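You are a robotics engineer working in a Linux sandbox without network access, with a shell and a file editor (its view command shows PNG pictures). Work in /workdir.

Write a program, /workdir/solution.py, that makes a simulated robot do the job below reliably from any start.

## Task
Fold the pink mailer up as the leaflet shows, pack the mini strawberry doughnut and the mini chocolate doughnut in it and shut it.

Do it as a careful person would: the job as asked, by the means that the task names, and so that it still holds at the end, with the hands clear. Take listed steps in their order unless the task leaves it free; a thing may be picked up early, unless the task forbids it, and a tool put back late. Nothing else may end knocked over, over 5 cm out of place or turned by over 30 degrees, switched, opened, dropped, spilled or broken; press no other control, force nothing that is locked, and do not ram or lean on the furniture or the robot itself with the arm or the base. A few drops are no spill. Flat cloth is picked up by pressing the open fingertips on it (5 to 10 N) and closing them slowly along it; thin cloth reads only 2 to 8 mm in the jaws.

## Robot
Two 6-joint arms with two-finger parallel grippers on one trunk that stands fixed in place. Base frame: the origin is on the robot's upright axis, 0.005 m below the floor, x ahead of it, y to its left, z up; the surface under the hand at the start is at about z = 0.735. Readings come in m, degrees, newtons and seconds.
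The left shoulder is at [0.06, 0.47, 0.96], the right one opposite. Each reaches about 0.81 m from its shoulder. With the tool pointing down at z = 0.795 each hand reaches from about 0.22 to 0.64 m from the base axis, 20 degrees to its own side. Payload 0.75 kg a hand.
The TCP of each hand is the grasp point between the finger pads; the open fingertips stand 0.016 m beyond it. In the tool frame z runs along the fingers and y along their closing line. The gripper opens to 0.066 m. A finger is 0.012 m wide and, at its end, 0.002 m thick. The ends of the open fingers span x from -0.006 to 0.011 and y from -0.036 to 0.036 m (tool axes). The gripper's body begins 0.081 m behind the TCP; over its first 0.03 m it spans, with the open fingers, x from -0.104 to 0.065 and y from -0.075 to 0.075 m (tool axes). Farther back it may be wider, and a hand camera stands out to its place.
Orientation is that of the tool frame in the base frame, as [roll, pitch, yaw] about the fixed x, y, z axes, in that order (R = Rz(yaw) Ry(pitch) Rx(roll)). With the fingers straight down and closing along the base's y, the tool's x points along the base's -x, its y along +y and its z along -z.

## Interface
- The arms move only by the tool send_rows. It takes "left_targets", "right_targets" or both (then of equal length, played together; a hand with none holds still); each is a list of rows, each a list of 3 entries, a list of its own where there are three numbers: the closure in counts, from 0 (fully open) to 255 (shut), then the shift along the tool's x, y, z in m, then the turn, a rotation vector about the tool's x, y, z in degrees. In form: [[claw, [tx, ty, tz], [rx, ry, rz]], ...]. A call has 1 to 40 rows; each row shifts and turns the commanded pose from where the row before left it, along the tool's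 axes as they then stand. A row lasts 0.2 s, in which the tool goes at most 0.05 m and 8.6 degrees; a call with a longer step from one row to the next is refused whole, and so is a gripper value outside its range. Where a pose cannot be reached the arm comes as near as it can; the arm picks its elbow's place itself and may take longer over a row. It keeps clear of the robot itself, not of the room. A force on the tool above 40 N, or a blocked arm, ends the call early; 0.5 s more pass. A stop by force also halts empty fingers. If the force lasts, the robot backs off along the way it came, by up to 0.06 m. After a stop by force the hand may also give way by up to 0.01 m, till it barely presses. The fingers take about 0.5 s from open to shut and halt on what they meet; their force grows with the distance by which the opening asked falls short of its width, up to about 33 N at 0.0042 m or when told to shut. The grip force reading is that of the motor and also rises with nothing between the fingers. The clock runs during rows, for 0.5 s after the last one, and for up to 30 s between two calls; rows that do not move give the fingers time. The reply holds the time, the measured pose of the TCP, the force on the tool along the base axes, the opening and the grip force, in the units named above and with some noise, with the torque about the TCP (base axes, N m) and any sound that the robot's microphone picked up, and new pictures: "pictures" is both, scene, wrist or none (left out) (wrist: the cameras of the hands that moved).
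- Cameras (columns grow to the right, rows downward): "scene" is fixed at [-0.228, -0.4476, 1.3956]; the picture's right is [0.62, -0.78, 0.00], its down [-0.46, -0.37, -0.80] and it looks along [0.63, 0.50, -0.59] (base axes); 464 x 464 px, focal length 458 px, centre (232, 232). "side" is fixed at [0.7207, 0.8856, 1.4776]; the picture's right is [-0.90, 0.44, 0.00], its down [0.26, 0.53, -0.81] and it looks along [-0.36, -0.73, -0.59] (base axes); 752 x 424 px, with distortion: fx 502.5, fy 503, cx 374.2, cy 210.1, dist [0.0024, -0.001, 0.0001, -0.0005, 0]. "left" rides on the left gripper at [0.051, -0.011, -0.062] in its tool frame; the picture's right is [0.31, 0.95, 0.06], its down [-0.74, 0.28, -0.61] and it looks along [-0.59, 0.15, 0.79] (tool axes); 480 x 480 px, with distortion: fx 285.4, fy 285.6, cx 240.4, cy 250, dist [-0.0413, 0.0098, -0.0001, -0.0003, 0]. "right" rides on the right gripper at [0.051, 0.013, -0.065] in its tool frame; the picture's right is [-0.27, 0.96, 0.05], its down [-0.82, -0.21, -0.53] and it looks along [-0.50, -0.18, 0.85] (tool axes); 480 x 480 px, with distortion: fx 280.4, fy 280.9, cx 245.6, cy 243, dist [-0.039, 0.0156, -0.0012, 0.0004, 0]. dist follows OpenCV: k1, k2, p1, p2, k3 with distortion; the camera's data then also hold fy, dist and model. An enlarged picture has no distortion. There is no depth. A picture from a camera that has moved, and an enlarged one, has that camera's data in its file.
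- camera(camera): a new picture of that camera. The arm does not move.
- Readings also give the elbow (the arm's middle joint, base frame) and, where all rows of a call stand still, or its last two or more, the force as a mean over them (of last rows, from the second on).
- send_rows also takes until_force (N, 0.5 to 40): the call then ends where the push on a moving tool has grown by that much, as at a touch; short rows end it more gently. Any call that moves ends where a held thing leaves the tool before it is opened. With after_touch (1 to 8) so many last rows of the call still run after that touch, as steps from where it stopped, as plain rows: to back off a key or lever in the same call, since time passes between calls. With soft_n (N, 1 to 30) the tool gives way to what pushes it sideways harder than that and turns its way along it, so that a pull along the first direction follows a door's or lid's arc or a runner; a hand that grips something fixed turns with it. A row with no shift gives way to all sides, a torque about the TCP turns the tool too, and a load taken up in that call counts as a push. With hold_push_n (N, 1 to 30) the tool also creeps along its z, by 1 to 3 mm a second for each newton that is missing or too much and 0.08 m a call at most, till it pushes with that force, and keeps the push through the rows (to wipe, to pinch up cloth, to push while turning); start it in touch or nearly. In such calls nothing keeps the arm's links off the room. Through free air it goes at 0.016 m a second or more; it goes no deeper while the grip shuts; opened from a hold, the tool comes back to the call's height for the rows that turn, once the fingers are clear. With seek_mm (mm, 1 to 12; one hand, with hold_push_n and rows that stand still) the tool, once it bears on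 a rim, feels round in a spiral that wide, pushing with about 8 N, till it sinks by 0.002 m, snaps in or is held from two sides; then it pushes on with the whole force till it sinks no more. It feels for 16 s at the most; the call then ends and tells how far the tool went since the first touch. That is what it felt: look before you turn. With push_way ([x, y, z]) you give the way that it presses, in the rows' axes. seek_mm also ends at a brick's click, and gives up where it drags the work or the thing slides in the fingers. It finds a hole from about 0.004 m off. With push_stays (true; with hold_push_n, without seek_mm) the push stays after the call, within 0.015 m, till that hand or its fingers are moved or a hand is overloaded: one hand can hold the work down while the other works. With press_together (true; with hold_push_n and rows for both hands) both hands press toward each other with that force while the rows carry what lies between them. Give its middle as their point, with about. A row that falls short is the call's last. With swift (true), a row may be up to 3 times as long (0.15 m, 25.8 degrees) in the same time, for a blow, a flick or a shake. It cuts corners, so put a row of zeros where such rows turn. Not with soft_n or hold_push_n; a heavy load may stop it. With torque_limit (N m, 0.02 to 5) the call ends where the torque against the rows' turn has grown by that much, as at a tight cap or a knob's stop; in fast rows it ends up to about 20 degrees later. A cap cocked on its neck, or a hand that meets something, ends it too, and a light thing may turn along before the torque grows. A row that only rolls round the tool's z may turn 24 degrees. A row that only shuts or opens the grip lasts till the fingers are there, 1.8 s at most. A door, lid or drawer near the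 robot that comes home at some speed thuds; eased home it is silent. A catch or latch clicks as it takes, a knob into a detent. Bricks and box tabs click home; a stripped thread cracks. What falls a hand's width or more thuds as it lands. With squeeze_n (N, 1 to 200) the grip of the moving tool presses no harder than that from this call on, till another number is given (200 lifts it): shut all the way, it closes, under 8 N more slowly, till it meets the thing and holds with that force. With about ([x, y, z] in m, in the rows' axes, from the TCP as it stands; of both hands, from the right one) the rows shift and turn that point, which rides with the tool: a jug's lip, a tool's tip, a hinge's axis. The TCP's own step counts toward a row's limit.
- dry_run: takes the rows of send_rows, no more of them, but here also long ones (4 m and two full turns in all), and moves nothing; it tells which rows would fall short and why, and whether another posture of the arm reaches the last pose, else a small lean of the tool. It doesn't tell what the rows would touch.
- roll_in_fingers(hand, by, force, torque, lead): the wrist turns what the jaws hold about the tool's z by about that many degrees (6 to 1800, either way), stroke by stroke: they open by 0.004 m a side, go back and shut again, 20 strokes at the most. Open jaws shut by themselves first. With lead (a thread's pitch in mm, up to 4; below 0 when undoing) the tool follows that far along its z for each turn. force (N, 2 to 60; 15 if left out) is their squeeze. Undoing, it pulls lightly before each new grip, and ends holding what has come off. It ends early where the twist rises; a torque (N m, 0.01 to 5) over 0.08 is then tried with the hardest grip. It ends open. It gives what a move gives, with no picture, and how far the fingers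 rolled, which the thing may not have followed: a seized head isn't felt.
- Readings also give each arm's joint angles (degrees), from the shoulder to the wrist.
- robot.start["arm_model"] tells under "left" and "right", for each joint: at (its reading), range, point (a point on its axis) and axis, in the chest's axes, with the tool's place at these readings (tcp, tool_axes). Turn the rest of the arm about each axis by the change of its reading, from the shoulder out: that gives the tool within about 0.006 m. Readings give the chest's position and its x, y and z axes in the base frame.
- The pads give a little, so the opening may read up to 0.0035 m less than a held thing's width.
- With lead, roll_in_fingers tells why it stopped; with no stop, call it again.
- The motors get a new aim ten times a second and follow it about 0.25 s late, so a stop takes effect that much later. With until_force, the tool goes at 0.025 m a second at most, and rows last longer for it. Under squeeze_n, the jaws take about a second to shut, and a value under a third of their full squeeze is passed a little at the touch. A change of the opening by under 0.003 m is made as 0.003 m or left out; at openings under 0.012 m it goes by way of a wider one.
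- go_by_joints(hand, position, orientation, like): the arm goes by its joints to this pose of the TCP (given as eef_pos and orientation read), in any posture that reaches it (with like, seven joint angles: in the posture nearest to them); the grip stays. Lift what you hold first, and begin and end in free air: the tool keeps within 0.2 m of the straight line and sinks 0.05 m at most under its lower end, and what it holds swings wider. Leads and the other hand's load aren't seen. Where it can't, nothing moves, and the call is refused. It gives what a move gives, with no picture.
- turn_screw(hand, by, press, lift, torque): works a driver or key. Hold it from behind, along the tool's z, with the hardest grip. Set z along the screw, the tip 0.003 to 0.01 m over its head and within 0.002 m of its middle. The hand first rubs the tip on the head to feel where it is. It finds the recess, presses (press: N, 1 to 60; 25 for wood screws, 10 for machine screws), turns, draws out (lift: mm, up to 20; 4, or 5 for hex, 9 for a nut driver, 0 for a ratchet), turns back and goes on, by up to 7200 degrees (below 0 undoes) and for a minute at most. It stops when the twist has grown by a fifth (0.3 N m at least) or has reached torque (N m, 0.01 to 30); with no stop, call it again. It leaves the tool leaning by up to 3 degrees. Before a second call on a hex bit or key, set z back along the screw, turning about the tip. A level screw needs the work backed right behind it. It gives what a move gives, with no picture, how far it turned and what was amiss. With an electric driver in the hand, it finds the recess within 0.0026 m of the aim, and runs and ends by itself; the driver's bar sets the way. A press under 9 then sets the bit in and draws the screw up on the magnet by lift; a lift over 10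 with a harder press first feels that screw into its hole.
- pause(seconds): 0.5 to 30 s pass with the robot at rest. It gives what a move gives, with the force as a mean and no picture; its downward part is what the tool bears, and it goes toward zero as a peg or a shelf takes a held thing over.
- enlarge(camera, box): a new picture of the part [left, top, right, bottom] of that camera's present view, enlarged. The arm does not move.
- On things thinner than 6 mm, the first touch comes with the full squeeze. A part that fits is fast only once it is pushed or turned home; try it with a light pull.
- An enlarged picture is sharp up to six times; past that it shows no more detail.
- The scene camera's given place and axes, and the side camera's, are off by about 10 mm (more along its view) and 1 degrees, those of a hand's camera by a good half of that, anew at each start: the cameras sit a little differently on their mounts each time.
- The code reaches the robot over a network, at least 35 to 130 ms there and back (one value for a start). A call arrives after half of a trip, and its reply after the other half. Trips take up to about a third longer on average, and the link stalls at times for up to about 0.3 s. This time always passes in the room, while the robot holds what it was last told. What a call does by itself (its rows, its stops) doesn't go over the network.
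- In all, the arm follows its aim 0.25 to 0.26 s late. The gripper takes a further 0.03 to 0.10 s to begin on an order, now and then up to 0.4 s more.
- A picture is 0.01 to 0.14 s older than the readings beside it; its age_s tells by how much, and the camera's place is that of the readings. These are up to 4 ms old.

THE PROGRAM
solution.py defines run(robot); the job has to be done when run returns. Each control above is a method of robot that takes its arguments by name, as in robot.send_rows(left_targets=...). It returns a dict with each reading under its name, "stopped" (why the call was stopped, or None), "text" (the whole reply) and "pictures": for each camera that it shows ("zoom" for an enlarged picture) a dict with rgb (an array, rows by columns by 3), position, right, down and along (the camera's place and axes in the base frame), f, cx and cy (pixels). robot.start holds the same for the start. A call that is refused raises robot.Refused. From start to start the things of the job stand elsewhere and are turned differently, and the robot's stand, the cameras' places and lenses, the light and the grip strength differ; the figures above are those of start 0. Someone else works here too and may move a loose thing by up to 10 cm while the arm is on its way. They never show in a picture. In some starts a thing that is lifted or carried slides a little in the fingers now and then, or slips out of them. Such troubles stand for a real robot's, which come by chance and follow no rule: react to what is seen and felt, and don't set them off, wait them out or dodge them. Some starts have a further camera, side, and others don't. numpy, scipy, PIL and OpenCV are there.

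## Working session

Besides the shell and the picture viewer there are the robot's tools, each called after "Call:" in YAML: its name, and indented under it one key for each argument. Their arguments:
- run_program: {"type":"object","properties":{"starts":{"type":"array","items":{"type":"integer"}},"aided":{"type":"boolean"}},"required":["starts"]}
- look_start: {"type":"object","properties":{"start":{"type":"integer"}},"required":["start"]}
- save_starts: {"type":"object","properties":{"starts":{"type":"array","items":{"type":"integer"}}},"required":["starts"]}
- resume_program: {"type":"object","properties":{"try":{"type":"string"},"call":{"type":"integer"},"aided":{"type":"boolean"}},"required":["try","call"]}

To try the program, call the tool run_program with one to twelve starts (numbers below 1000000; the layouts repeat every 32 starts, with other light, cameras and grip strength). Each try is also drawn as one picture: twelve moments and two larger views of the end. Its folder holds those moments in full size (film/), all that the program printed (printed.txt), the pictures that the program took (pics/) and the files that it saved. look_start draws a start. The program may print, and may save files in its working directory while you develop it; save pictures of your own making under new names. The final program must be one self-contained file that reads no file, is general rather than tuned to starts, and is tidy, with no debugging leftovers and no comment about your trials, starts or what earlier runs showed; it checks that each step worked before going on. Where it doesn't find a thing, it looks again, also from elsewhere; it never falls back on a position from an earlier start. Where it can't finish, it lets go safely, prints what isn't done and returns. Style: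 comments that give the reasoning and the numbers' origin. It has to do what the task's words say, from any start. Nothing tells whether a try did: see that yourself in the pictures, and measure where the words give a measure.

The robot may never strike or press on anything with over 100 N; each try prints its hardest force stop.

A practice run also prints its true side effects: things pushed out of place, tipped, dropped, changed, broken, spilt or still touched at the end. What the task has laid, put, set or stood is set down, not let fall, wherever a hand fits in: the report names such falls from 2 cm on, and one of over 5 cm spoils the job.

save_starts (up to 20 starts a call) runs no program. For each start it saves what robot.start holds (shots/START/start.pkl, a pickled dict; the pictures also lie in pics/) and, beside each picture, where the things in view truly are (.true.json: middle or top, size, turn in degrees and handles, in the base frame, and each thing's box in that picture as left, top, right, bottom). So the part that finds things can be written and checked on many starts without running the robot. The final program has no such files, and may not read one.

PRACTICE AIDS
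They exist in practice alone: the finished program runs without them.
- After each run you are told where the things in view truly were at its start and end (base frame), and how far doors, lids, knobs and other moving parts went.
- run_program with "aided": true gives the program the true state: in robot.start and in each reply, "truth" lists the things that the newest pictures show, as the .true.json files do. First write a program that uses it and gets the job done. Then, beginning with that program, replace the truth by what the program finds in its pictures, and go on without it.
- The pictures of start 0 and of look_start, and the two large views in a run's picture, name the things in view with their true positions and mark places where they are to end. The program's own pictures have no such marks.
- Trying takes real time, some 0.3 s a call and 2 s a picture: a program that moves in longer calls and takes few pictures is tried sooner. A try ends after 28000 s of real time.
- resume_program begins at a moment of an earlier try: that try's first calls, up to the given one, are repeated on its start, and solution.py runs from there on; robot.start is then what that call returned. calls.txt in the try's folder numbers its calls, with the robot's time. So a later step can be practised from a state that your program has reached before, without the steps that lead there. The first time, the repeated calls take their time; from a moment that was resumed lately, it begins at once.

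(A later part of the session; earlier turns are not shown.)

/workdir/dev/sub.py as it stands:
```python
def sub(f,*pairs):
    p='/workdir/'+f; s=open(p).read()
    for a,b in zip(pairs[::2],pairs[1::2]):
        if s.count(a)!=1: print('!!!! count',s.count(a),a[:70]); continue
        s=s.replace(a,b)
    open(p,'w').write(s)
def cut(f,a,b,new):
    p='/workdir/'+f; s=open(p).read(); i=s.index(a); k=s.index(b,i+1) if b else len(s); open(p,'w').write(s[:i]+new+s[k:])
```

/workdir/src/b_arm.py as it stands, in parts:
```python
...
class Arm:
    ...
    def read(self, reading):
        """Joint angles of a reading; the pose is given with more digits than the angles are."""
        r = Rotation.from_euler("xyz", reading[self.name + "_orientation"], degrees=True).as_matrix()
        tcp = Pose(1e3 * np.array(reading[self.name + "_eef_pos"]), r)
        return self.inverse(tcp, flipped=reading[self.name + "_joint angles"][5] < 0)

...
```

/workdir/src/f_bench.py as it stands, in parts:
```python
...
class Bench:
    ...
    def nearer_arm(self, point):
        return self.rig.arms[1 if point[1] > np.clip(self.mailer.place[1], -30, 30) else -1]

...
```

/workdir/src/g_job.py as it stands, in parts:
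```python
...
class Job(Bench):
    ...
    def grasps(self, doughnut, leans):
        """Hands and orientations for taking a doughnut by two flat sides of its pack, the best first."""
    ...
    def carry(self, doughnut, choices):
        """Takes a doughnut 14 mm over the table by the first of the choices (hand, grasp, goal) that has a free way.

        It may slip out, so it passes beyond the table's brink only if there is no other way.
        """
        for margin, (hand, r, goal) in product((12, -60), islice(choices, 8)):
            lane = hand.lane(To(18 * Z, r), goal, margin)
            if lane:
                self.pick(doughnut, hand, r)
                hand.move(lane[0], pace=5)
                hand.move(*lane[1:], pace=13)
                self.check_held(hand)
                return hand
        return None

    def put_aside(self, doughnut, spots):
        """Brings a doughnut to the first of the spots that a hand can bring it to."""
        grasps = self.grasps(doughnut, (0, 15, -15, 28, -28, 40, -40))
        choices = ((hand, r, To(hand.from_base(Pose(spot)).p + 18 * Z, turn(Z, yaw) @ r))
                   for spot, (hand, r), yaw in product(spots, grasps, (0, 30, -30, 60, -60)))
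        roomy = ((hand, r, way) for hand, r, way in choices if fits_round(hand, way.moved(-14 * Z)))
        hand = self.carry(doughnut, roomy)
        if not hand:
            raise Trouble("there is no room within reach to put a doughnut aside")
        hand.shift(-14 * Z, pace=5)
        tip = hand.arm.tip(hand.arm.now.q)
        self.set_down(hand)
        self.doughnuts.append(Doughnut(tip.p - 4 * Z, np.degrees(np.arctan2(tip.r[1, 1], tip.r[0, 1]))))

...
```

```bash
cd /workdir; export OMP_NUM_THREADS=1; python3 - <<'E'
exec(open('/workdir/dev/sub.py').read())
sub('src/f_bench.py','self.rig.arms[1 if point[1] > np.clip(self.mailer.place[1], -30, 30) else -1]','self.rig.arms[1 if point[1] > 0 else -1]')
sub('src/g_job.py','product((12, -60), ','product((12, -np.inf), ',
'grasps = self.grasps(doughnut, (0, 15, -15, 28, -28, 40, -40))','grasps = self.grasps(doughnut, (0, 15, -15, 28, -28, 40, -40)) or self.grasps(doughnut, (49, -49))')
E
(DRAW=1 timeout 570 python3 dev/planx.py 92 176 352 363 139 193 > /tmp/a1 & timeout 570 python3 dev/planx.py 97 281 267 > /tmp/a2; wait); cat /tmp/a1 /tmp/a2 | grep -v '^\[' | cut -c1-220
```

```text
92 l[568 244] 10 b[286 203 10] place [354 45] side -1 [552 -61]>[580 -80] slide[ 0 -158 -10] [402 444]>[430 440] [582 -81]>[530 -90] BRINK-7
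176 l[568 250] 10 b[282 200 10] place [366 45] side -1 [487 -44]>[590 -110] slide[ 0 -155 -10] BRINK-24
352 l[545 354] 11 b[279 193 12] place [366 45] side -1 [473 -60]>[590 -70] slide[ 0 -148 -12] [593 -70]>[550 -80] [551 -78]>[550 -80] BRINK-9
363 l[645 302] 8 b[349 191 10] place [360 45] side -1 [483 -6]>[600 -70] slide[-39 -146 -10] [413 436]>[440 440] [601 -68]>[550 -70] BRINK-56
139 l[564 -257] -10 b[270 -194 -16] place [360 -45] side 1 [358 107]>[390 130] slide[0 149 16] [390 128]>[580 100] BRINK-31
193 l[542 226] 16 b[276 111  4] place [360 30] side -1 [465 -91]>[580 -110] slide[0 -81 -4] [389 305]>[440 390] BRINK-16
97 l[605 255] 11 b[312 162 19] place [366 45] side -1 [578  5]>[520 360] slide[-2 -117 -19] [417 455]>[440 450]
281 l[627 196] 8 b[343 140 21] place [354 15] side -1 [550 28]>[530 340] slide[-33 -125 -21]
267 l[629 153] 10 b[331 165 10] place [360 30] side 1 slide[-21 -135 -10] [667 -112]>[410 -200]
```

View /workdir/pics/m.png

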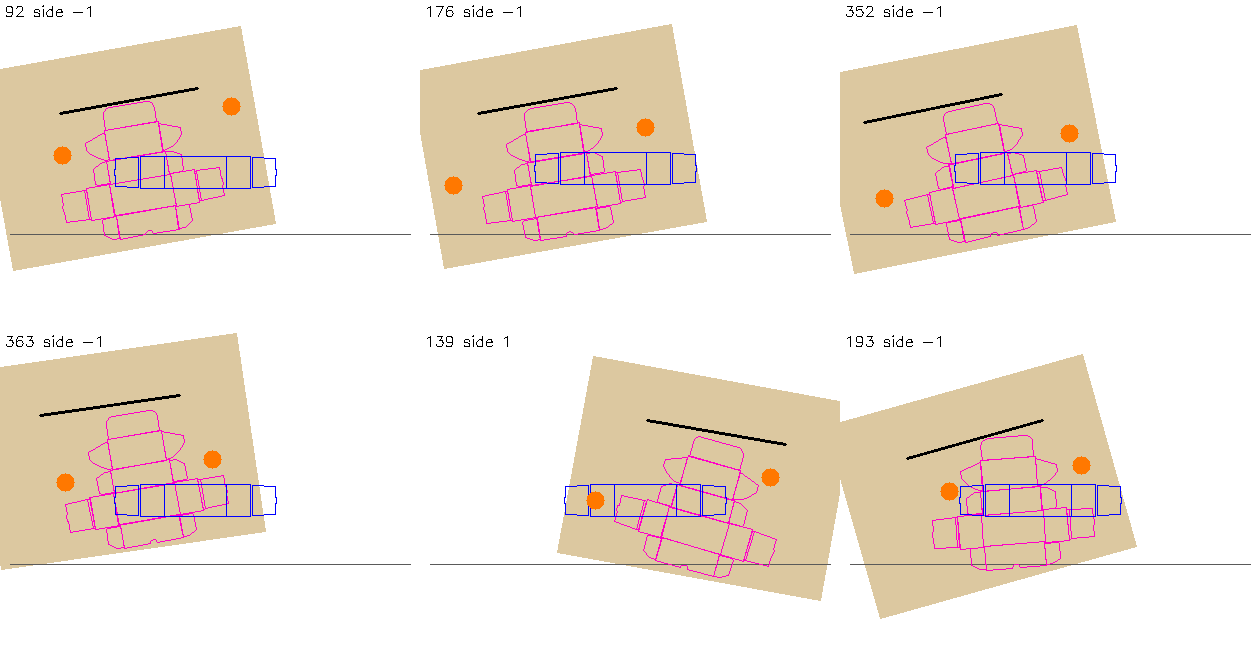

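```bash
cd /workdir; dev/go None; nohup dev/px 400 1100 > /tmp/px.out 2>&1 &
```

```text
(no output)
```

Call:
save_starts:
  starts: [192,193,194,195,196,197,198,199,200,201,202,203,204,205,206,207,208,209,210,211]

```text
shots/192: start.pkl, pics/000_scene.true.json, pics/000_right.true.json, pics/000_left.true.json, pics/000_side.true.json
shots/193: start.pkl, pics/000_scene.true.json, pics/000_right.true.json, pics/000_left.true.json, pics/000_side.true.json
shots/194: start.pkl, pics/000_scene.true.json, pics/000_right.true.json, pics/000_left.true.json, pics/000_side.true.json
shots/195: start.pkl, pics/000_scene.true.json, pics/000_right.true.json, pics/000_left.true.json, pics/000_side.true.json
shots/196: start.pkl, pics/000_scene.true.json, pics/000_right.true.json, pics/000_left.true.json, pics/000_side.true.json
shots/197: start.pkl, pics/000_scene.true.json, pics/000_right.true.json, pics/000_left.true.json, pics/000_side.true.json
shots/198: start.pkl, pics/000_scene.true.json, pics/000_right.true.json, pics/000_left.true.json, pics/000_side.true.json
shots/199: start.pkl, pics/000_scene.true.json, pics/000_right.true.json, pics/000_left.true.json, pics/000_side.true.json
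shots/200: start.pkl, pics/000_scene.true.json, pics/000_right.true.json, pics/000_left.true.json, pics/000_side.true.json
shots/201: start.pkl, pics/000_scene.true.json, pics/000_right.true.json, pics/000_left.true.json, pics/000_side.true.json
shots/202: start.pkl, pics/000_scene.true.json, pics/000_right.true.json, pics/000_left.true.json, pics/000_side.true.json
shots/203: start.pkl, pics/000_scene.true.json, pics/000_right.true.json, pics/000_left.true.json, pics/000_side.true.json
shots/204: start.pkl, pics/000_scene.true.json, pics/000_right.true.json, pics/000_left.true.json, pics/000_side.true.json
shots/205: start.pkl, pics/000_scene.true.json, pics/000_right.true.json, pics/000_left.true.json, pics/000_side.true.json
shots/206: start.pkl, pics/000_scene.true.json, pics/000_right.true.json, pics/000_left.true.json, pics/000_side.true.json
shots/207: start.pkl, pics/000_scene.true.json, pics/000_right.true.json, pics/000_left.true.json, pics/000_side.true.json
shots/208: start.pkl, pics/000_scene.true.json, pics/000_right.true.json, pics/000_left.true.json, pics/000_side.true.json
shots/209: start.pkl, pics/000_scene.true.json, pics/000_right.true.json, pics/000_left.true.json, pics/000_side.true.json
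shots/210: start.pkl, pics/000_scene.true.json, pics/000_right.true.json, pics/000_left.true.json, pics/000_side.true.json
shots/211: start.pkl, pics/000_scene.true.json, pics/000_right.true.json, pics/000_left.true.json, pics/000_side.true.json
```

```bash
cd /workdir; pgrep -f planx.py | wc -l; dev/pxs | tail -20; python3 - <<'E'
import cv2,glob,numpy as np
ims=[]
for s in range(192,212):
    row=[]
    for c in('left','right'):
        im=cv2.imread('shots/%d/pics/000_%s.png'%(s,c)); row.append(cv2.resize(im,(120,120),interpolation=cv2.INTER_AREA))
    im=np.hstack(row); cv2.putText(im,str(s),(2,12),0,.45,(255,255,255)); ims.append(im)
cv2.imwrite('pics/m.png',np.vstack([np.hstack(ims[i:i+5]) for i in range(0,20,5)]))
E
```

```text
2
84
438 l[657 219] 9 b[344 191 10] [354 45] 1 [495 -22]>[550 -90] s BRINK-37
445 l[624 186] 10 b[325 144  4] [360 45] 1 [494 333]>[500 350] [431 -86]>[500 -150] s GAP3:pick
463 l[577 96] -1 b[282 45  1] [354 45] -1 [442 -169]>[490 -230] GAP4:square_up
481 l[630 -211] -14 b[335 -102 -13] [354 -15] -1 [534 63]>[530 150] s BRINK-14
```

View /workdir/pics/m.png

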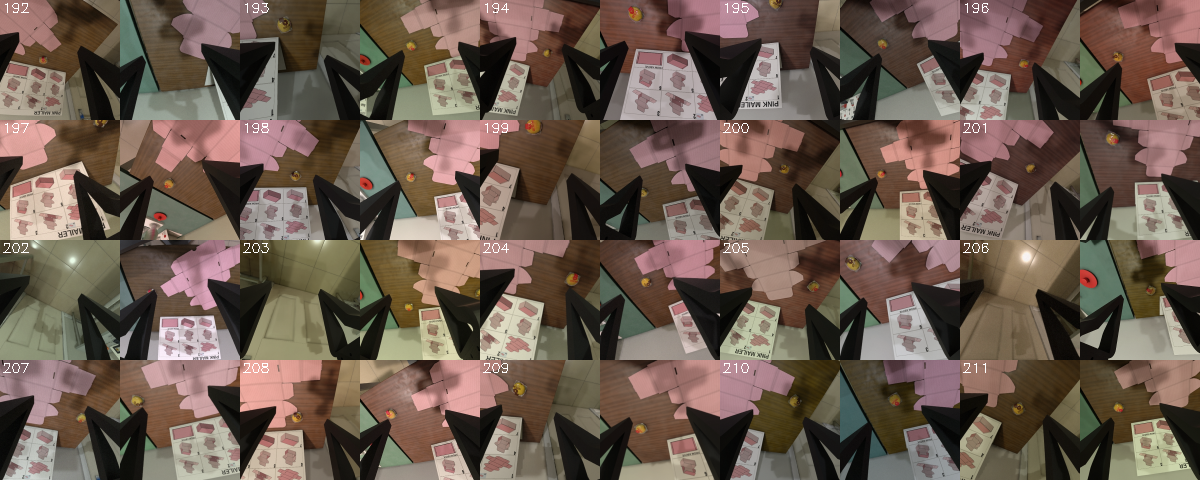

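Call:
run_program:
  starts: [169,195,196,197,201,202,205,210]

```text
start 169: the program ran to its end; ended at 1398 s after 675 calls; force stops 0; side effects: none; picture: runs/078_start169/film.png
truly, at the start (base frame, m): pink mailer middle [0.274, -0.039, 0.728], turned -107.0 degrees; mini strawberry doughnut middle [0.289, -0.301, 0.741], turned -39.0 degrees; pink mailer inside top [0.278, -0.04, 0.729], turned -107.0 degrees; mini chocolate doughnut middle [0.495, 0.172, 0.741], turned 40.0 degrees; pink mailer left outer wall middle [0.313, 0.084, 0.728], turned to -0.0 degrees (shut 90.0, open 0.0); pink mailer left back ear middle [0.385, 0.042, 0.728], turned to 0.0 degrees (shut 90.0, open 0.0); pink mailer left wall top middle [0.324, 0.121, 0.728], turned to -0.0 degrees (shut 90.0, open 0.0); pink mailer left inner wall middle [0.336, 0.157, 0.728], turned to -0.0 degrees (shut 90.0, open 0.0); pink mailer left lid wing middle [0.462, 0.015, 0.728], turned to 0.0 degrees (shut 90.0, open 0.0); pink mailer left front ear middle [0.23, 0.091, 0.728], turned to -0.0 degrees (shut 90.0, open 0.0); pink mailer back wall middle [0.354, -0.064, 0.728], turned to -0.0 degrees (shut 90.0, open 0.0); pink mailer lid middle [0.431, -0.088, 0.728], turned to -0.0 degrees (shut 90.0, open 0.0); pink mailer front wall middle [0.195, -0.014, 0.728], turned to -0.0 degrees (shut 90.0, open 0.0); pink mailer right lid wing middle [0.398, -0.191, 0.728], turned to 0.0 degrees (shut 90.0, open 0.0); pink mailer tuck flap middle [0.505, -0.111, 0.728], turned to -0.0 degrees (shut 90.0, open 0.0); pink mailer right back ear middle [0.319, -0.169, 0.728], turned to 0.0 degrees (shut 90.0, open 0.0)
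truly, at the end (base frame, m): pink mailer middle [0.358, -0.04, 0.728], turned -93.0 degrees; mini strawberry doughnut middle [0.36, -0.083, 0.744], turned 0.0 degrees; pink mailer inside top [0.362, -0.04, 0.729], turned -93.0 degrees; mini chocolate doughnut middle [0.361, -0.007, 0.744], turned -2.0 degrees; pink mailer right wall top middle [0.353, -0.13, 0.799], turned to 94.8 degrees (shut 90.0, open 0.0); pink mailer left wall top middle [0.363, 0.05, 0.799], turned to 94.7 degrees (shut 90.0, open 0.0); pink mailer right outer wall middle [0.353, -0.133, 0.764], turned to 89.6 degrees (shut 90.0, open 0.0); pink mailer left outer wall middle [0.363, 0.053, 0.764], turned to 89.6 degrees (shut 90.0, open 0.0); pink mailer right lid wing middle [0.357, -0.117, 0.771], turned to 101.0 degrees (shut 90.0, open 0.0); pink mailer left lid wing middle [0.365, 0.037, 0.771], turned to 99.5 degrees (shut 90.0, open 0.0); pink mailer right inner wall middle [0.354, -0.126, 0.764], turned to 84.6 degrees (shut 90.0, open 0.0); pink mailer left front ear middle [0.335, 0.051, 0.762], turned to 89.4 degrees (shut 90.0, open 0.0); pink mailer left inner wall middle [0.362, 0.046, 0.764], turned to 84.7 degrees (shut 90.0, open 0.0); pink mailer right back ear middle [0.379, -0.131, 0.761], turned to 89.4 degrees (shut 90.0, open 0.0); pink mailer left back ear middle [0.389, 0.049, 0.761], turned to 89.4 degrees (shut 90.0, open 0.0); pink mailer lid middle [0.358, -0.04, 0.797], turned to 91.5 degrees (shut 90.0, open 0.0)
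truly, parts that move: pink mailer left outer wall turns from 90 (shut) to 0 (open) degrees: -0 at the start, -0 to 90.5 on the way, 89.6 at the end; pink mailer left back ear turns from 90 (shut) to 0 (open) degrees: 0 at the start, -3 to 153.2 on the way, 89.4 at the end; pink mailer left wall top turns from 90 (shut) to 0 (open) degrees: -0 at the start, -0 to 99.6 on the way, 94.7 at the end; pink mailer left inner wall turns from 90 (shut) to 0 (open) degrees: -0 at the start, -0 to 100 on the way, 84.7 at the end; pink mailer left lid wing turns from 90 (shut) to 0 (open) degrees: 0 at the start, -15.6 to 169.4 on the way, 99.5 at the end; pink mailer left front ear turns from 90 (shut) to 0 (open) degrees: -0 at the start, -0.1 to 160.5 on the way, 89.4 at the end; pink mailer back wall turns from 90 (shut) to 0 (open) degrees: -0 at the start, -0 to 136.3 on the way, 91.1 at the end; pink mailer lid turns from 90 (shut) to 0 (open) degrees: -0 at the start, -3.9 to 91.5 on the way, 91.5 at the end

start 195: the program ran to its end; ended at 1457 s after 715 calls; force stops 0; side effects: none; picture: runs/078_start195/film.png
truly, at the start (base frame, m): pink mailer middle [0.233, 0.08, 0.722], turned -82.0 degrees; mini strawberry doughnut middle [0.396, -0.195, 0.735], turned -90.0 degrees; pink mailer inside top [0.237, 0.081, 0.724], turned -82.0 degrees; mini chocolate doughnut middle [0.33, 0.315, 0.735], turned 62.0 degrees; pink mailer right back ear middle [0.328, -0.019, 0.722], turned to 0.0 degrees (shut 90.0, open 0.0); pink mailer right wall top middle [0.255, -0.086, 0.722], turned to -0.0 degrees (shut 90.0, open 0.0); pink mailer right inner wall middle [0.26, -0.124, 0.722], turned to -0.0 degrees (shut 90.0, open 0.0); pink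 mailer right outer wall middle [0.25, -0.048, 0.722], turned to -0.0 degrees (shut 90.0, open 0.0); pink mailer right lid wing middle [0.409, -0.005, 0.722], turned to 0.0 degrees (shut 90.0, open 0.0); pink mailer left lid wing middle [0.381, 0.209, 0.722], turned to 0.0 degrees (shut 90.0, open 0.0); pink mailer back wall middle [0.316, 0.091, 0.722], turned to -0.0 degrees (shut 90.0, open 0.0); pink mailer right front ear middle [0.167, -0.04, 0.722], turned to -0.0 degrees (shut 90.0, open 0.0); pink mailer left back ear middle [0.299, 0.201, 0.722], turned to 0.0 degrees (shut 90.0, open 0.0); pink mailer lid middle [0.396, 0.102, 0.722], turned to -0.0 degrees (shut 90.0, open 0.0); pink mailer left inner wall middle [0.206, 0.284, 0.722], turned to -0.0 degrees (shut 90.0, open 0.0); pink mailer left wall top middle [0.211, 0.247, 0.722], turned to -0.0 degrees (shut 90.0, open 0.0)
truly, at the end (base frame, m): pink mailer middle [0.369, 0.0, 0.722], turned -86.0 degrees; mini strawberry doughnut middle [0.368, -0.036, 0.738], turned -87.0 degrees; pink mailer inside top [0.373, 0.001, 0.724], turned -86.0 degrees; mini chocolate doughnut middle [0.369, 0.044, 0.738], turned -85.0 degrees; pink mailer left wall top middle [0.363, 0.09, 0.793], turned to 94.7 degrees (shut 90.0, open 0.0); pink mailer right wall top middle [0.375, -0.09, 0.793], turned to 94.6 degrees (shut 90.0, open 0.0); pink mailer left outer wall middle [0.363, 0.094, 0.758], turned to 89.6 degrees (shut 90.0, open 0.0); pink mailer left lid wing middle [0.367, 0.078, 0.766], turned to 100.6 degrees (shut 90.0, open 0.0); pink mailer right outer wall middle [0.375, -0.093, 0.758], turned to 89.6 degrees (shut 90.0, open 0.0); pink mailer left inner wall middle [0.364, 0.087, 0.758], turned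 to 84.7 degrees (shut 90.0, open 0.0); pink mailer right lid wing middle [0.377, -0.079, 0.766], turned to 95.0 degrees (shut 90.0, open 0.0); pink mailer left back ear middle [0.389, 0.092, 0.756], turned to 89.4 degrees (shut 90.0, open 0.0); pink mailer right inner wall middle [0.375, -0.086, 0.758], turned to 84.8 degrees (shut 90.0, open 0.0); pink mailer right back ear middle [0.401, -0.088, 0.756], turned to 89.4 degrees (shut 90.0, open 0.0); pink mailer lid middle [0.369, 0.0, 0.791], turned to 91.5 degrees (shut 90.0, open 0.0); pink mailer back wall middle [0.416, 0.003, 0.758], turned to 91.1 degrees (shut 90.0, open 0.0)
truly, parts that move: pink mailer right back ear turns from 90 (shut) to 0 (open) degrees: 0 at the start, -2.8 to 157.4 on the way, 89.4 at the end; pink mailer right wall top turns from 90 (shut) to 0 (open) degrees: -0 at the start, -0 to 99.3 on the way, 94.6 at the end; pink mailer right inner wall turns from 90 (shut) to 0 (open) degrees: -0 at the start, -0 to 109.8 on the way, 84.8 at the end; pink mailer right outer wall turns from 90 (shut) to 0 (open) degrees: -0 at the start, -0 to 90.5 on the way, 89.6 at the end; pink mailer right lid wing turns from 90 (shut) to 0 (open) degrees: 0 at the start, -17.2 to 161.9 on the way, 95 at the end; pink mailer left lid wing turns from 90 (shut) to 0 (open) degrees: 0 at the start, -3 to 172 on the way, 100.6 at the end; pink mailer back wall turns from 90 (shut) to 0 (open) degrees: -0 at the start, -0 to 136.2 on the way, 91.1 at the end; pink mailer right front ear turns from 90 (shut) to 0 (open) degrees: -0 at the start, -1.2 to 161.5 on the way, 89.4 at the end

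start 196: the program ran to its end; ended at 1402 s after 660 calls; force stops 0; side effects: none; picture: runs/078_start196/film.png
truly, at the start (base frame, m): pink mailer middle [0.3, 0.021, 0.725], turned -100.0 degrees; mini strawberry doughnut middle [0.514, 0.235, 0.737], turned -5.0 degrees; pink mailer inside top [0.304, 0.02, 0.726], turned -100.0 degrees; mini chocolate doughnut middle [0.407, -0.319, 0.737], turned 138.0 degrees; pink mailer left outer wall middle [0.322, 0.148, 0.725], turned to -0.0 degrees (shut 90.0, open 0.0); pink mailer left wall top middle [0.329, 0.186, 0.725], turned to -0.0 degrees (shut 90.0, open 0.0); pink mailer left back ear middle [0.399, 0.116, 0.725], turned to 0.0 degrees (shut 90.0, open 0.0); pink mailer left inner wall middle [0.335, 0.224, 0.725], turned to -0.0 degrees (shut 90.0, open 0.0); pink mailer left front ear middle [0.239, 0.144, 0.725], turned to -0.0 degrees (shut 90.0, open 0.0); pink mailer back wall middle [0.382, 0.007, 0.725], turned to -0.0 degrees (shut 90.0, open 0.0); pink mailer right wall top middle [0.271, -0.144, 0.725], turned to -0.0 degrees (shut 90.0, open 0.0); pink mailer right back ear middle [0.361, -0.102, 0.725], turned to 0.0 degrees (shut 90.0, open 0.0); pink mailer right outer wall middle [0.278, -0.106, 0.725], turned to -0.0 degrees (shut 90.0, open 0.0); pink mailer front wall middle [0.218, 0.035, 0.725], turned to -0.0 degrees (shut 90.0, open 0.0); pink mailer right inner wall middle [0.265, -0.182, 0.725], turned to -0.0 degrees (shut 90.0, open 0.0); pink mailer left lid wing middle [0.479, 0.099, 0.725], turned to 0.0 degrees (shut 90.0, open 0.0)
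truly, at the end (base frame, m): pink mailer middle [0.375, 0.01, 0.725], turned -88.0 degrees; mini strawberry doughnut middle [0.372, 0.049, 0.74], turned 3.0 degrees; pink mailer inside top [0.379, 0.01, 0.726], turned -88.0 degrees; mini chocolate doughnut middle [0.377, -0.03, 0.74], turned 179.0 degrees; pink mailer right wall top middle [0.379, -0.08, 0.795], turned to 94.6 degrees (shut 90.0, open 0.0); pink mailer left wall top middle [0.371, 0.1, 0.795], turned to 94.8 degrees (shut 90.0, open 0.0); pink mailer right outer wall middle [0.379, -0.083, 0.76], turned to 89.6 degrees (shut 90.0, open 0.0); pink mailer left outer wall middle [0.371, 0.103, 0.76], turned to 89.6 degrees (shut 90.0, open 0.0); pink mailer right lid wing middle [0.381, -0.069, 0.768], turned to 95.3 degrees (shut 90.0, open 0.0); pink mailer right front ear middle [0.352, -0.081, 0.759], turned to 89.4 degrees (shut 90.0, open 0.0); pink mailer left lid wing middle [0.375, 0.087, 0.768], turned to 100.7 degrees (shut 90.0, open 0.0); pink mailer right inner wall middle [0.379, -0.076, 0.76], turned to 84.8 degrees (shut 90.0, open 0.0); pink mailer left inner wall middle [0.371, 0.096, 0.76], turned to 84.6 degrees (shut 90.0, open 0.0); pink mailer left front ear middle [0.344, 0.099, 0.759], turned to 89.4 degrees (shut 90.0, open 0.0); pink mailer left back ear middle [0.397, 0.101, 0.758], turned to 89.4 degrees (shut 90.0, open 0.0); pink mailer right back ear middle [0.405, -0.079, 0.758], turned to 89.4 degrees (shut 90.0, open 0.0)
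truly, parts that move: pink mailer left outer wall turns from 90 (shut) to 0 (open) degrees: -0 at the start, -0 to 90.6 on the way, 89.6 at the end; pink mailer left wall top turns from 90 (shut) to 0 (open) degrees: -0 at the start, -0 to 99.4 on the way, 94.8 at the end; pink mailer left back ear turns from 90 (shut) to 0 (open) degrees: 0 at the start, -2.2 to 156.2 on the way, 89.4 at the end; pink mailer left inner wall turns from 90 (shut) to 0 (open) degrees: -0 at the start, -0 to 99.9 on the way, 84.6 at the end; pink mailer left front ear turns from 90 (shut) to 0 (open) degrees: -0 at the start, -2 to 166.1 on the way, 89.4 at the end; pink mailer back wall turns from 90 (shut) to 0 (open) degrees: -0 at the start, -0 to 136.2 on the way, 91.1 at the end; pink mailer right wall top turns from 90 (shut) to 0 (open) degrees: -0 at the start, -0.1 to 99.7 on the way, 94.6 at the end; pink mailer right back ear turns from 90 (shut) to 0 (open) degrees: 0 at the start, -2.6 to 155.9 on the way, 89.4 at the end

start 197: the program ran to its end; ended at 1412 s after 653 calls; force stops 0; side effects: none; picture: runs/078_start197/film.png
truly, at the start (base frame, m): pink mailer middle [0.275, 0.015, 0.732], turned -55.0 degrees; mini strawberry doughnut middle [0.501, -0.188, 0.745], turned -165.0 degrees; pink mailer inside top [0.279, 0.018, 0.734], turned -55.0 degrees; mini chocolate doughnut middle [0.234, 0.379, 0.745], turned -82.0 degrees; pink mailer right outer wall middle [0.349, -0.09, 0.732], turned to -0.0 degrees (shut 90.0, open 0.0); pink mailer right wall top middle [0.372, -0.122, 0.732], turned to -0.0 degrees (shut 90.0, open 0.0); pink mailer right back ear middle [0.406, -0.029, 0.732], turned to 0.0 degrees (shut 90.0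, open 0.0); pink mailer right front ear middle [0.272, -0.122, 0.732], turned to -0.0 degrees (shut 90.0, open 0.0); pink mailer right inner wall middle [0.393, -0.153, 0.732], turned to -0.0 degrees (shut 90.0, open 0.0); pink mailer left lid wing middle [0.347, 0.197, 0.732], turned to 0.0 degrees (shut 90.0, open 0.0); pink mailer back wall middle [0.343, 0.063, 0.732], turned to -0.0 degrees (shut 90.0, open 0.0); pink mailer front wall middle [0.208, -0.032, 0.732], turned to -0.0 degrees (shut 90.0, open 0.0); pink mailer right lid wing middle [0.471, 0.021, 0.732], turned to 0.0 degrees (shut 90.0, open 0.0); pink mailer left back ear middle [0.278, 0.153, 0.732], turned to 0.0 degrees (shut 90.0, open 0.0); pink mailer lid middle [0.41, 0.11, 0.732], turned to -0.0 degrees (shut 90.0, open 0.0); pink mailer tuck flap middle [0.473, 0.154, 0.732], turned to -0.0 degrees (shut 90.0, open 0.0)
truly, at the end (base frame, m): pink mailer middle [0.365, -0.047, 0.732], turned -87.0 degrees; mini strawberry doughnut middle [0.364, -0.087, 0.748], turned -179.0 degrees; pink mailer inside top [0.369, -0.047, 0.734], turned -87.0 degrees; pink mailer left wall top middle [0.36, 0.043, 0.803], turned to 94.8 degrees (shut 90.0, open 0.0); pink mailer right wall top middle [0.37, -0.137, 0.803], turned to 94.6 degrees (shut 90.0, open 0.0); pink mailer left outer wall middle [0.36, 0.046, 0.768], turned to 89.6 degrees (shut 90.0, open 0.0); pink mailer right outer wall middle [0.371, -0.14, 0.768], turned to 89.6 degrees (shut 90.0, open 0.0); pink mailer left lid wing middle [0.364, 0.03, 0.776], turned to 101.2 degrees (shut 90.0, open 0.0); pink mailer right lid wing middle [0.372, -0.124, 0.776], turned to 100.7 degrees (shut 90.0, open 0.0); pink mailer right front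 ear middle [0.343, -0.139, 0.766], turned to 89.4 degrees (shut 90.0, open 0.0); pink mailer left inner wall middle [0.361, 0.039, 0.768], turned to 84.6 degrees (shut 90.0, open 0.0); pink mailer left front ear middle [0.333, 0.041, 0.766], turned to 89.4 degrees (shut 90.0, open 0.0); pink mailer right inner wall middle [0.37, -0.133, 0.768], turned to 84.8 degrees (shut 90.0, open 0.0); pink mailer left back ear middle [0.386, 0.044, 0.766], turned to 89.4 degrees (shut 90.0, open 0.0); pink mailer right back ear middle [0.396, -0.136, 0.766], turned to 89.4 degrees (shut 90.0, open 0.0); pink mailer lid middle [0.366, -0.047, 0.801], turned to 91.5 degrees (shut 90.0, open 0.0)
truly, parts that move: pink mailer right outer wall turns from 90 (shut) to 0 (open) degrees: -0 at the start, -0 to 90.5 on the way, 89.6 at the end; pink mailer right wall top turns from 90 (shut) to 0 (open) degrees: -0 at the start, -0 to 99.2 on the way, 94.6 at the end; pink mailer right back ear turns from 90 (shut) to 0 (open) degrees: 0 at the start, -3.2 to 155.2 on the way, 89.4 at the end; pink mailer right front ear turns from 90 (shut) to 0 (open) degrees: -0 at the start, -0.6 to 158.8 on the way, 89.4 at the end; pink mailer right inner wall turns from 90 (shut) to 0 (open) degrees: -0 at the start, -0 to 108.5 on the way, 84.8 at the end; pink mailer left lid wing turns from 90 (shut) to 0 (open) degrees: 0 at the start, -1 to 172 on the way, 101.2 at the end; pink mailer back wall turns from 90 (shut) to 0 (open) degrees: -0 at the start, -0 to 136.4 on the way, 91.1 at the end; pink mailer front wall turns from 90 (shut) to 0 (open) degrees: -0 at the start, -0 to 135.2 on the way, 89.3 at the end

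start 201: the program ran to its end; ended at 1395 s after 657 calls; force stops 0; side effects: none; picture: runs/078_start201/film.png
truly, at the start (base frame, m): pink mailer middle [0.274, -0.039, 0.725], turned -107.0 degrees; mini strawberry doughnut middle [0.289, -0.301, 0.738], turned -39.0 degrees; pink mailer inside top [0.278, -0.04, 0.726], turned -107.0 degrees; mini chocolate doughnut middle [0.495, 0.172, 0.738], turned 40.0 degrees; pink mailer left outer wall middle [0.313, 0.084, 0.725], turned to -0.0 degrees (shut 90.0, open 0.0); pink mailer left wall top middle [0.324, 0.121, 0.725], turned to -0.0 degrees (shut 90.0, open 0.0); pink mailer left back ear middle [0.385, 0.042, 0.725], turned to 0.0 degrees (shut 90.0, open 0.0); pink mailer left inner wall middle [0.336, 0.157, 0.725], turned to -0.0 degrees (shut 90.0, open 0.0); pink mailer right lid wing middle [0.398, -0.191, 0.725], turned to 0.0 degrees (shut 90.0, open 0.0); pink mailer right back ear middle [0.319, -0.169, 0.725], turned to 0.0 degrees (shut 90.0, open 0.0); pink mailer left front ear middle [0.23, 0.091, 0.725], turned to -0.0 degrees (shut 90.0, open 0.0); pink mailer left lid wing middle [0.462, 0.015, 0.725], turned to 0.0 degrees (shut 90.0, open 0.0); pink mailer back wall middle [0.354, -0.064, 0.725], turned to -0.0 degrees (shut 90.0, open 0.0); pink mailer right wall top middle [0.224, -0.199, 0.725], turned to -0.0 degrees (shut 90.0, open 0.0); pink mailer right outer wall middle [0.236, -0.162, 0.725], turned to -0.0 degrees (shut 90.0, open 0.0); pink mailer right inner wall middle [0.213, -0.235, 0.725], turned to -0.0 degrees (shut 90.0, open 0.0)
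truly, at the end (base frame, m): pink mailer middle [0.351, -0.033, 0.725], turned -91.0 degrees; mini strawberry doughnut middle [0.353, -0.07, 0.741], turned -3.0 degrees; pink mailer inside top [0.355, -0.033, 0.726], turned -91.0 degrees; mini chocolate doughnut middle [0.351, 0.007, 0.741], turned 89.0 degrees; pink mailer right wall top middle [0.35, -0.123, 0.796], turned to 94.8 degrees (shut 90.0, open 0.0); pink mailer left wall top middle [0.352, 0.057, 0.796], turned to 94.7 degrees (shut 90.0, open 0.0); pink mailer right outer wall middle [0.35, -0.126, 0.761], turned to 89.6 degrees (shut 90.0, open 0.0); pink mailer left outer wall middle [0.352, 0.061, 0.761], turned to 89.6 degrees (shut 90.0, open 0.0); pink mailer right lid wing middle [0.353, -0.11, 0.769], turned to 100.9 degrees (shut 90.0, open 0.0); pink mailer left lid wing middle [0.355, 0.045, 0.768], turned to 98.5 degrees (shut 90.0, open 0.0); pink mailer right inner wall middle [0.35, -0.119, 0.761], turned to 84.6 degrees (shut 90.0, open 0.0); pink mailer left inner wall middle [0.352, 0.053, 0.761], turned to 84.7 degrees (shut 90.0, open 0.0); pink mailer right back ear middle [0.376, -0.123, 0.758], turned to 89.4 degrees (shut 90.0, open 0.0); pink mailer left front ear middle [0.325, 0.057, 0.759], turned to 89.4 degrees (shut 90.0, open 0.0); pink mailer left back ear middle [0.378, 0.057, 0.758], turned to 89.4 degrees (shut 90.0, open 0.0); pink mailer lid middle [0.351, -0.033, 0.794], turned to 91.5 degrees (shut 90.0, open 0.0)
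truly, parts that move: pink mailer left outer wall turns from 90 (shut) to 0 (open) degrees: -0 at the start, -0 to 90.4 on the way, 89.6 at the end; pink mailer left wall top turns from 90 (shut) to 0 (open) degrees: -0 at the start, -0 to 99.3 on the way, 94.7 at the end; pink mailer left back ear turns from 90 (shut) to 0 (open) degrees: 0 at the start, -1.8 to 150.6 on the way, 89.4 at the end; pink mailer left inner wall turns from 90 (shut) to 0 (open) degrees: -0 at the start, -0 to 107.3 on the way, 84.7 at the end; pink mailer right lid wing turns from 90 (shut) to 0 (open) degrees: 0 at the start, -2.3 to 171.6 on the way, 100.9 at the end; pink mailer right back ear turns from 90 (shut) to 0 (open) degrees: 0 at the start, -1.6 to 155.1 on the way, 89.4 at the end; pink mailer left front ear turns from 90 (shut) to 0 (open) degrees: -0 at the start, -0.1 to 163.5 on the way, 89.4 at the end; pink mailer left lid wing turns from 90 (shut) to 0 (open) degrees: 0 at the start, -15.2 to 167.8 on the way, 98.5 at the end

start 202: the program ran to its end; ended at 1532 s after 746 calls; force stops 0; side effects: none; picture: runs/078_start202/film.png
truly, at the start (base frame, m): pink mailer middle [0.363, 0.038, 0.736], turned -76.0 degrees; mini strawberry doughnut middle [0.408, -0.268, 0.749], turned 97.0 degrees; pink mailer inside top [0.367, 0.039, 0.737], turned -76.0 degrees; mini chocolate doughnut middle [0.607, 0.275, 0.749], turned 133.0 degrees; pink mailer right front ear middle [0.311, -0.09, 0.736], turned to -0.0 degrees (shut 90.0, open 0.0); pink mailer front wall middle [0.283, 0.018, 0.736], turned to -0.0 degrees (shut 90.0, open 0.0); pink mailer right outer wall middle [0.395, -0.088, 0.736], turned to -0.0 degrees (shut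 90.0, open 0.0); pink mailer right wall top middle [0.404, -0.125, 0.736], turned to -0.0 degrees (shut 90.0, open 0.0); pink mailer right inner wall middle [0.413, -0.162, 0.736], turned to -0.0 degrees (shut 90.0, open 0.0); pink mailer right back ear middle [0.469, -0.05, 0.736], turned to 0.0 degrees (shut 90.0, open 0.0); pink mailer left front ear middle [0.258, 0.125, 0.736], turned to -0.0 degrees (shut 90.0, open 0.0); pink mailer back wall middle [0.444, 0.058, 0.736], turned to -0.0 degrees (shut 90.0, open 0.0); pink mailer left outer wall middle [0.332, 0.163, 0.736], turned to -0.0 degrees (shut 90.0, open 0.0); pink mailer right lid wing middle [0.548, -0.028, 0.736], turned to 0.0 degrees (shut 90.0, open 0.0); pink mailer left back ear middle [0.416, 0.165, 0.736], turned to 0.0 degrees (shut 90.0, open 0.0); pink mailer left wall top middle [0.323, 0.2, 0.736], turned to -0.0 degrees (shut 90.0, open 0.0)
truly, at the end (base frame, m): pink mailer middle [0.358, 0.029, 0.736], turned -91.0 degrees; mini strawberry doughnut middle [0.359, -0.012, 0.752], turned 83.0 degrees; pink mailer inside top [0.362, 0.029, 0.738], turned -91.0 degrees; mini chocolate doughnut middle [0.356, 0.07, 0.752], turned 179.0 degrees; pink mailer right wall top middle [0.356, -0.061, 0.807], turned to 94.8 degrees (shut 90.0, open 0.0); pink mailer left wall top middle [0.36, 0.119, 0.807], turned to 94.7 degrees (shut 90.0, open 0.0); pink mailer right outer wall middle [0.356, -0.065, 0.772], turned to 89.6 degrees (shut 90.0, open 0.0); pink mailer left outer wall middle [0.361, 0.122, 0.772], turned to 89.6 degrees (shut 90.0, open 0.0); pink mailer right lid wing middle [0.359, -0.048, 0.78], turned to 101.0 degrees (shut 90.0, open 0.0); pink mailer left lid wing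 middle [0.363, 0.107, 0.779], turned to 98.9 degrees (shut 90.0, open 0.0); pink mailer right inner wall middle [0.356, -0.057, 0.772], turned to 84.6 degrees (shut 90.0, open 0.0); pink mailer right front ear middle [0.329, -0.061, 0.77], turned to 89.4 degrees (shut 90.0, open 0.0); pink mailer left front ear middle [0.333, 0.12, 0.77], turned to 89.4 degrees (shut 90.0, open 0.0); pink mailer left inner wall middle [0.36, 0.115, 0.772], turned to 84.7 degrees (shut 90.0, open 0.0); pink mailer right back ear middle [0.382, -0.062, 0.77], turned to 89.4 degrees (shut 90.0, open 0.0); pink mailer left back ear middle [0.386, 0.118, 0.77], turned to 89.4 degrees (shut 90.0, open 0.0)
truly, parts that move: pink mailer right front ear turns from 90 (shut) to 0 (open) degrees: -0 at the start, -1.4 to 162.6 on the way, 89.4 at the end; pink mailer front wall turns from 90 (shut) to 0 (open) degrees: -0 at the start, -0 to 135.4 on the way, 89.3 at the end; pink mailer right outer wall turns from 90 (shut) to 0 (open) degrees: -0 at the start, -0 to 90.6 on the way, 89.6 at the end; pink mailer right wall top turns from 90 (shut) to 0 (open) degrees: -0 at the start, -0 to 99.2 on the way, 94.8 at the end; pink mailer right inner wall turns from 90 (shut) to 0 (open) degrees: -0 at the start, -0 to 110.8 on the way, 84.6 at the end; pink mailer right back ear turns from 90 (shut) to 0 (open) degrees: 0 at the start, -3 to 156 on the way, 89.4 at the end; pink mailer left front ear turns from 90 (shut) to 0 (open) degrees: -0 at the start, -0.8 to 160.9 on the way, 89.4 at the end; pink mailer back wall turns from 90 (shut) to 0 (open) degrees: -0 at the start, -0 to 136.7 on the way, 91.1 at the end

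start 205: the program ran to its end; ended at 1437 s after 686 calls; force stops 0; side effects: none; picture: runs/078_start205/film.png
truly, at the start (base frame, m): pink mailer middle [0.266, -0.044, 0.738], turned -61.0 degrees; mini strawberry doughnut middle [0.371, 0.231, 0.751], turned -23.0 degrees; pink mailer inside top [0.27, -0.042, 0.74], turned -61.0 degrees; mini chocolate doughnut middle [0.377, -0.366, 0.751], turned 120.0 degrees; pink mailer right inner wall middle [0.367, -0.224, 0.738], turned to -0.0 degrees (shut 90.0, open 0.0); pink mailer right wall top middle [0.348, -0.191, 0.738], turned to -0.0 degrees (shut 90.0, open 0.0); pink mailer right outer wall middle [0.329, -0.157, 0.738], turned to -0.0 degrees (shut 90.0, open 0.0); pink mailer right back ear middle [0.391, -0.101, 0.738], turned to 0.0 degrees (shut 90.0, open 0.0); pink mailer right lid wing middle [0.461, -0.058, 0.738], turned to 0.0 degrees (shut 90.0, open 0.0); pink mailer right front ear middle [0.249, -0.18, 0.738], turned to -0.0 degrees (shut 90.0, open 0.0); pink mailer left back ear middle [0.283, 0.092, 0.738], turned to 0.0 degrees (shut 90.0, open 0.0); leaflet middle [0.676, -0.103, 0.87], turned -89.0 degrees; pink mailer left outer wall middle [0.203, 0.069, 0.738], turned to -0.0 degrees (shut 90.0, open 0.0); pink mailer back wall middle [0.339, -0.003, 0.738], turned to -0.0 degrees (shut 90.0, open 0.0); pink mailer left lid wing middle [0.356, 0.13, 0.738], turned to 0.0 degrees (shut 90.0, open 0.0); pink mailer left wall top middle [0.184, 0.102, 0.738], turned to -0.0 degrees (shut 90.0, open 0.0)
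truly, at the end (base frame, m): pink mailer middle [0.357, -0.027, 0.738], turned -92.0 degrees; mini strawberry doughnut middle [0.361, 0.01, 0.754], turned -2.0 degrees; pink mailer inside top [0.361, -0.027, 0.74], turned -92.0 degrees; mini chocolate doughnut middle [0.362, -0.066, 0.754], turned 84.0 degrees; pink mailer left wall top middle [0.361, 0.063, 0.809], turned to 94.7 degrees (shut 90.0, open 0.0); pink mailer right wall top middle [0.354, -0.117, 0.809], turned to 94.4 degrees (shut 90.0, open 0.0); pink mailer left outer wall middle [0.361, 0.066, 0.774], turned to 89.6 degrees (shut 90.0, open 0.0); pink mailer right outer wall middle [0.354, -0.12, 0.774], turned to 89.6 degrees (shut 90.0, open 0.0); pink mailer left lid wing middle [0.363, 0.051, 0.782], turned to 99.1 degrees (shut 90.0, open 0.0); pink mailer right lid wing middle [0.357, -0.104, 0.782], turned to 101.1 degrees (shut 90.0, open 0.0); pink mailer left inner wall middle [0.36, 0.059, 0.774], turned to 84.7 degrees (shut 90.0, open 0.0); pink mailer right inner wall middle [0.354, -0.113, 0.774], turned to 85.0 degrees (shut 90.0, open 0.0); pink mailer right front ear middle [0.327, -0.116, 0.773], turned to 89.4 degrees (shut 90.0, open 0.0); pink mailer right back ear middle [0.38, -0.118, 0.772], turned to 89.4 degrees (shut 90.0, open 0.0); pink mailer left back ear middle [0.387, 0.062, 0.772], turned to 89.4 degrees (shut 90.0, open 0.0); pink mailer lid middle [0.358, -0.027, 0.807], turned to 91.5 degrees (shut 90.0, open 0.0)
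truly, parts that move: pink mailer right inner wall turns from 90 (shut) to 0 (open) degrees: -0 at the start, -0 to 110 on the way, 85 at the end; pink mailer right wall top turns from 90 (shut) to 0 (open) degrees: -0 at the start, -0 to 96.6 on the way, 94.4 at the end; pink mailer right outer wall turns from 90 (shut) to 0 (open) degrees: -0 at the start, -0 to 91.7 on the way, 89.6 at the end; pink mailer right back ear turns from 90 (shut) to 0 (open) degrees: 0 at the start, -3.1 to 150.7 on the way, 89.4 at the end; pink mailer right lid wing turns from 90 (shut) to 0 (open) degrees: 0 at the start, -0.9 to 172 on the way, 101.1 at the end; pink mailer right front ear turns from 90 (shut) to 0 (open) degrees: -0 at the start, -0.5 to 169.2 on the way, 89.4 at the end; pink mailer left back ear turns from 90 (shut) to 0 (open) degrees: 0 at the start, -4.1 to 157 on the way, 89.4 at the end; pink mailer left outer wall turns from 90 (shut) to 0 (open) degrees: -0 at the start, -0 to 90.5 on the way, 89.6 at the end

start 210: the program ran to its end; ended at 1542 s after 754 calls; force stops 0; side effects: none; picture: runs/078_start210/film.png
truly, at the start (base frame, m): pink mailer middle [0.32, -0.154, 0.738], turned -99.0 degrees; mini strawberry doughnut middle [0.387, -0.396, 0.751], turned -78.0 degrees; pink mailer inside top [0.324, -0.155, 0.74], turned -99.0 degrees; mini chocolate doughnut middle [0.414, 0.118, 0.751], turned 59.0 degrees; pink mailer left wall top middle [0.347, 0.012, 0.738], turned to -0.0 degrees (shut 90.0, open 0.0); pink mailer right inner wall middle [0.286, -0.357, 0.738], turned to -0.0 degrees (shut 90.0, open 0.0); pink mailer left inner wall middle [0.353, 0.049, 0.738], turned to -0.0 degrees (shut 90.0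, open 0.0); pink mailer left outer wall middle [0.341, -0.027, 0.738], turned to -0.0 degrees (shut 90.0, open 0.0); pink mailer right wall top middle [0.292, -0.319, 0.738], turned to -0.0 degrees (shut 90.0, open 0.0); pink mailer left back ear middle [0.418, -0.058, 0.738], turned to 0.0 degrees (shut 90.0, open 0.0); pink mailer right outer wall middle [0.299, -0.281, 0.738], turned to -0.0 degrees (shut 90.0, open 0.0); pink mailer left front ear middle [0.258, -0.031, 0.738], turned to -0.0 degrees (shut 90.0, open 0.0); pink mailer right back ear middle [0.382, -0.276, 0.738], turned to 0.0 degrees (shut 90.0, open 0.0); pink mailer right lid wing middle [0.463, -0.287, 0.738], turned to 0.0 degrees (shut 90.0, open 0.0); pink mailer left lid wing middle [0.498, -0.074, 0.738], turned to 0.0 degrees (shut 90.0, open 0.0); pink mailer right front ear middle [0.221, -0.25, 0.738], turned to -0.0 degrees (shut 90.0, open 0.0)
truly, at the end (base frame, m): pink mailer middle [0.353, -0.019, 0.739], turned -87.0 degrees; mini strawberry doughnut middle [0.357, -0.061, 0.754], turned -1.0 degrees; pink mailer inside top [0.357, -0.019, 0.74], turned -87.0 degrees; mini chocolate doughnut middle [0.354, 0.02, 0.754], turned 95.0 degrees; pink mailer left wall top middle [0.347, 0.071, 0.809], turned to 94.8 degrees (shut 90.0, open 0.0); pink mailer right wall top middle [0.358, -0.109, 0.809], turned to 94.5 degrees (shut 90.0, open 0.0); pink mailer left outer wall middle [0.347, 0.075, 0.774], turned to 89.6 degrees (shut 90.0, open 0.0); pink mailer left lid wing middle [0.351, 0.058, 0.782], turned to 101.1 degrees (shut 90.0, open 0.0); pink mailer left inner wall middle [0.347, 0.067, 0.774], turned to 84.6 degrees (shut 90.0, open 0.0); pink mailer left front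 ear middle [0.32, 0.07, 0.773], turned to 89.4 degrees (shut 90.0, open 0.0); pink mailer left back ear middle [0.373, 0.073, 0.772], turned to 89.4 degrees (shut 90.0, open 0.0); pink mailer right outer wall middle [0.358, -0.112, 0.774], turned to 89.6 degrees (shut 90.0, open 0.0); pink mailer right front ear middle [0.331, -0.11, 0.773], turned to 89.4 degrees (shut 90.0, open 0.0); pink mailer right lid wing middle [0.36, -0.096, 0.782], turned to 100.1 degrees (shut 90.0, open 0.0); pink mailer right inner wall middle [0.358, -0.105, 0.774], turned to 84.9 degrees (shut 90.0, open 0.0); pink mailer right back ear middle [0.384, -0.107, 0.772], turned to 89.4 degrees (shut 90.0, open 0.0)
truly, parts that move: pink mailer left wall top turns from 90 (shut) to 0 (open) degrees: -0 at the start, -0 to 99.5 on the way, 94.8 at the end; pink mailer right inner wall turns from 90 (shut) to 0 (open) degrees: -0 at the start, -0 to 110.6 on the way, 84.9 at the end; pink mailer left inner wall turns from 90 (shut) to 0 (open) degrees: -0 at the start, -0 to 99.5 on the way, 84.6 at the end; pink mailer left outer wall turns from 90 (shut) to 0 (open) degrees: -0 at the start, -0 to 90.5 on the way, 89.6 at the end; pink mailer right wall top turns from 90 (shut) to 0 (open) degrees: -0 at the start, -0 to 99.4 on the way, 94.5 at the end; pink mailer left back ear turns from 90 (shut) to 0 (open) degrees: 0 at the start, -2.5 to 155.9 on the way, 89.4 at the end; pink mailer right outer wall turns from 90 (shut) to 0 (open) degrees: -0 at the start, -0 to 90.6 on the way, 89.6 at the end; pink mailer left front ear turns from 90 (shut) to 0 (open) degrees: -0 at the start, -1.7 to 162.8 on the way, 89.4 at the end
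```

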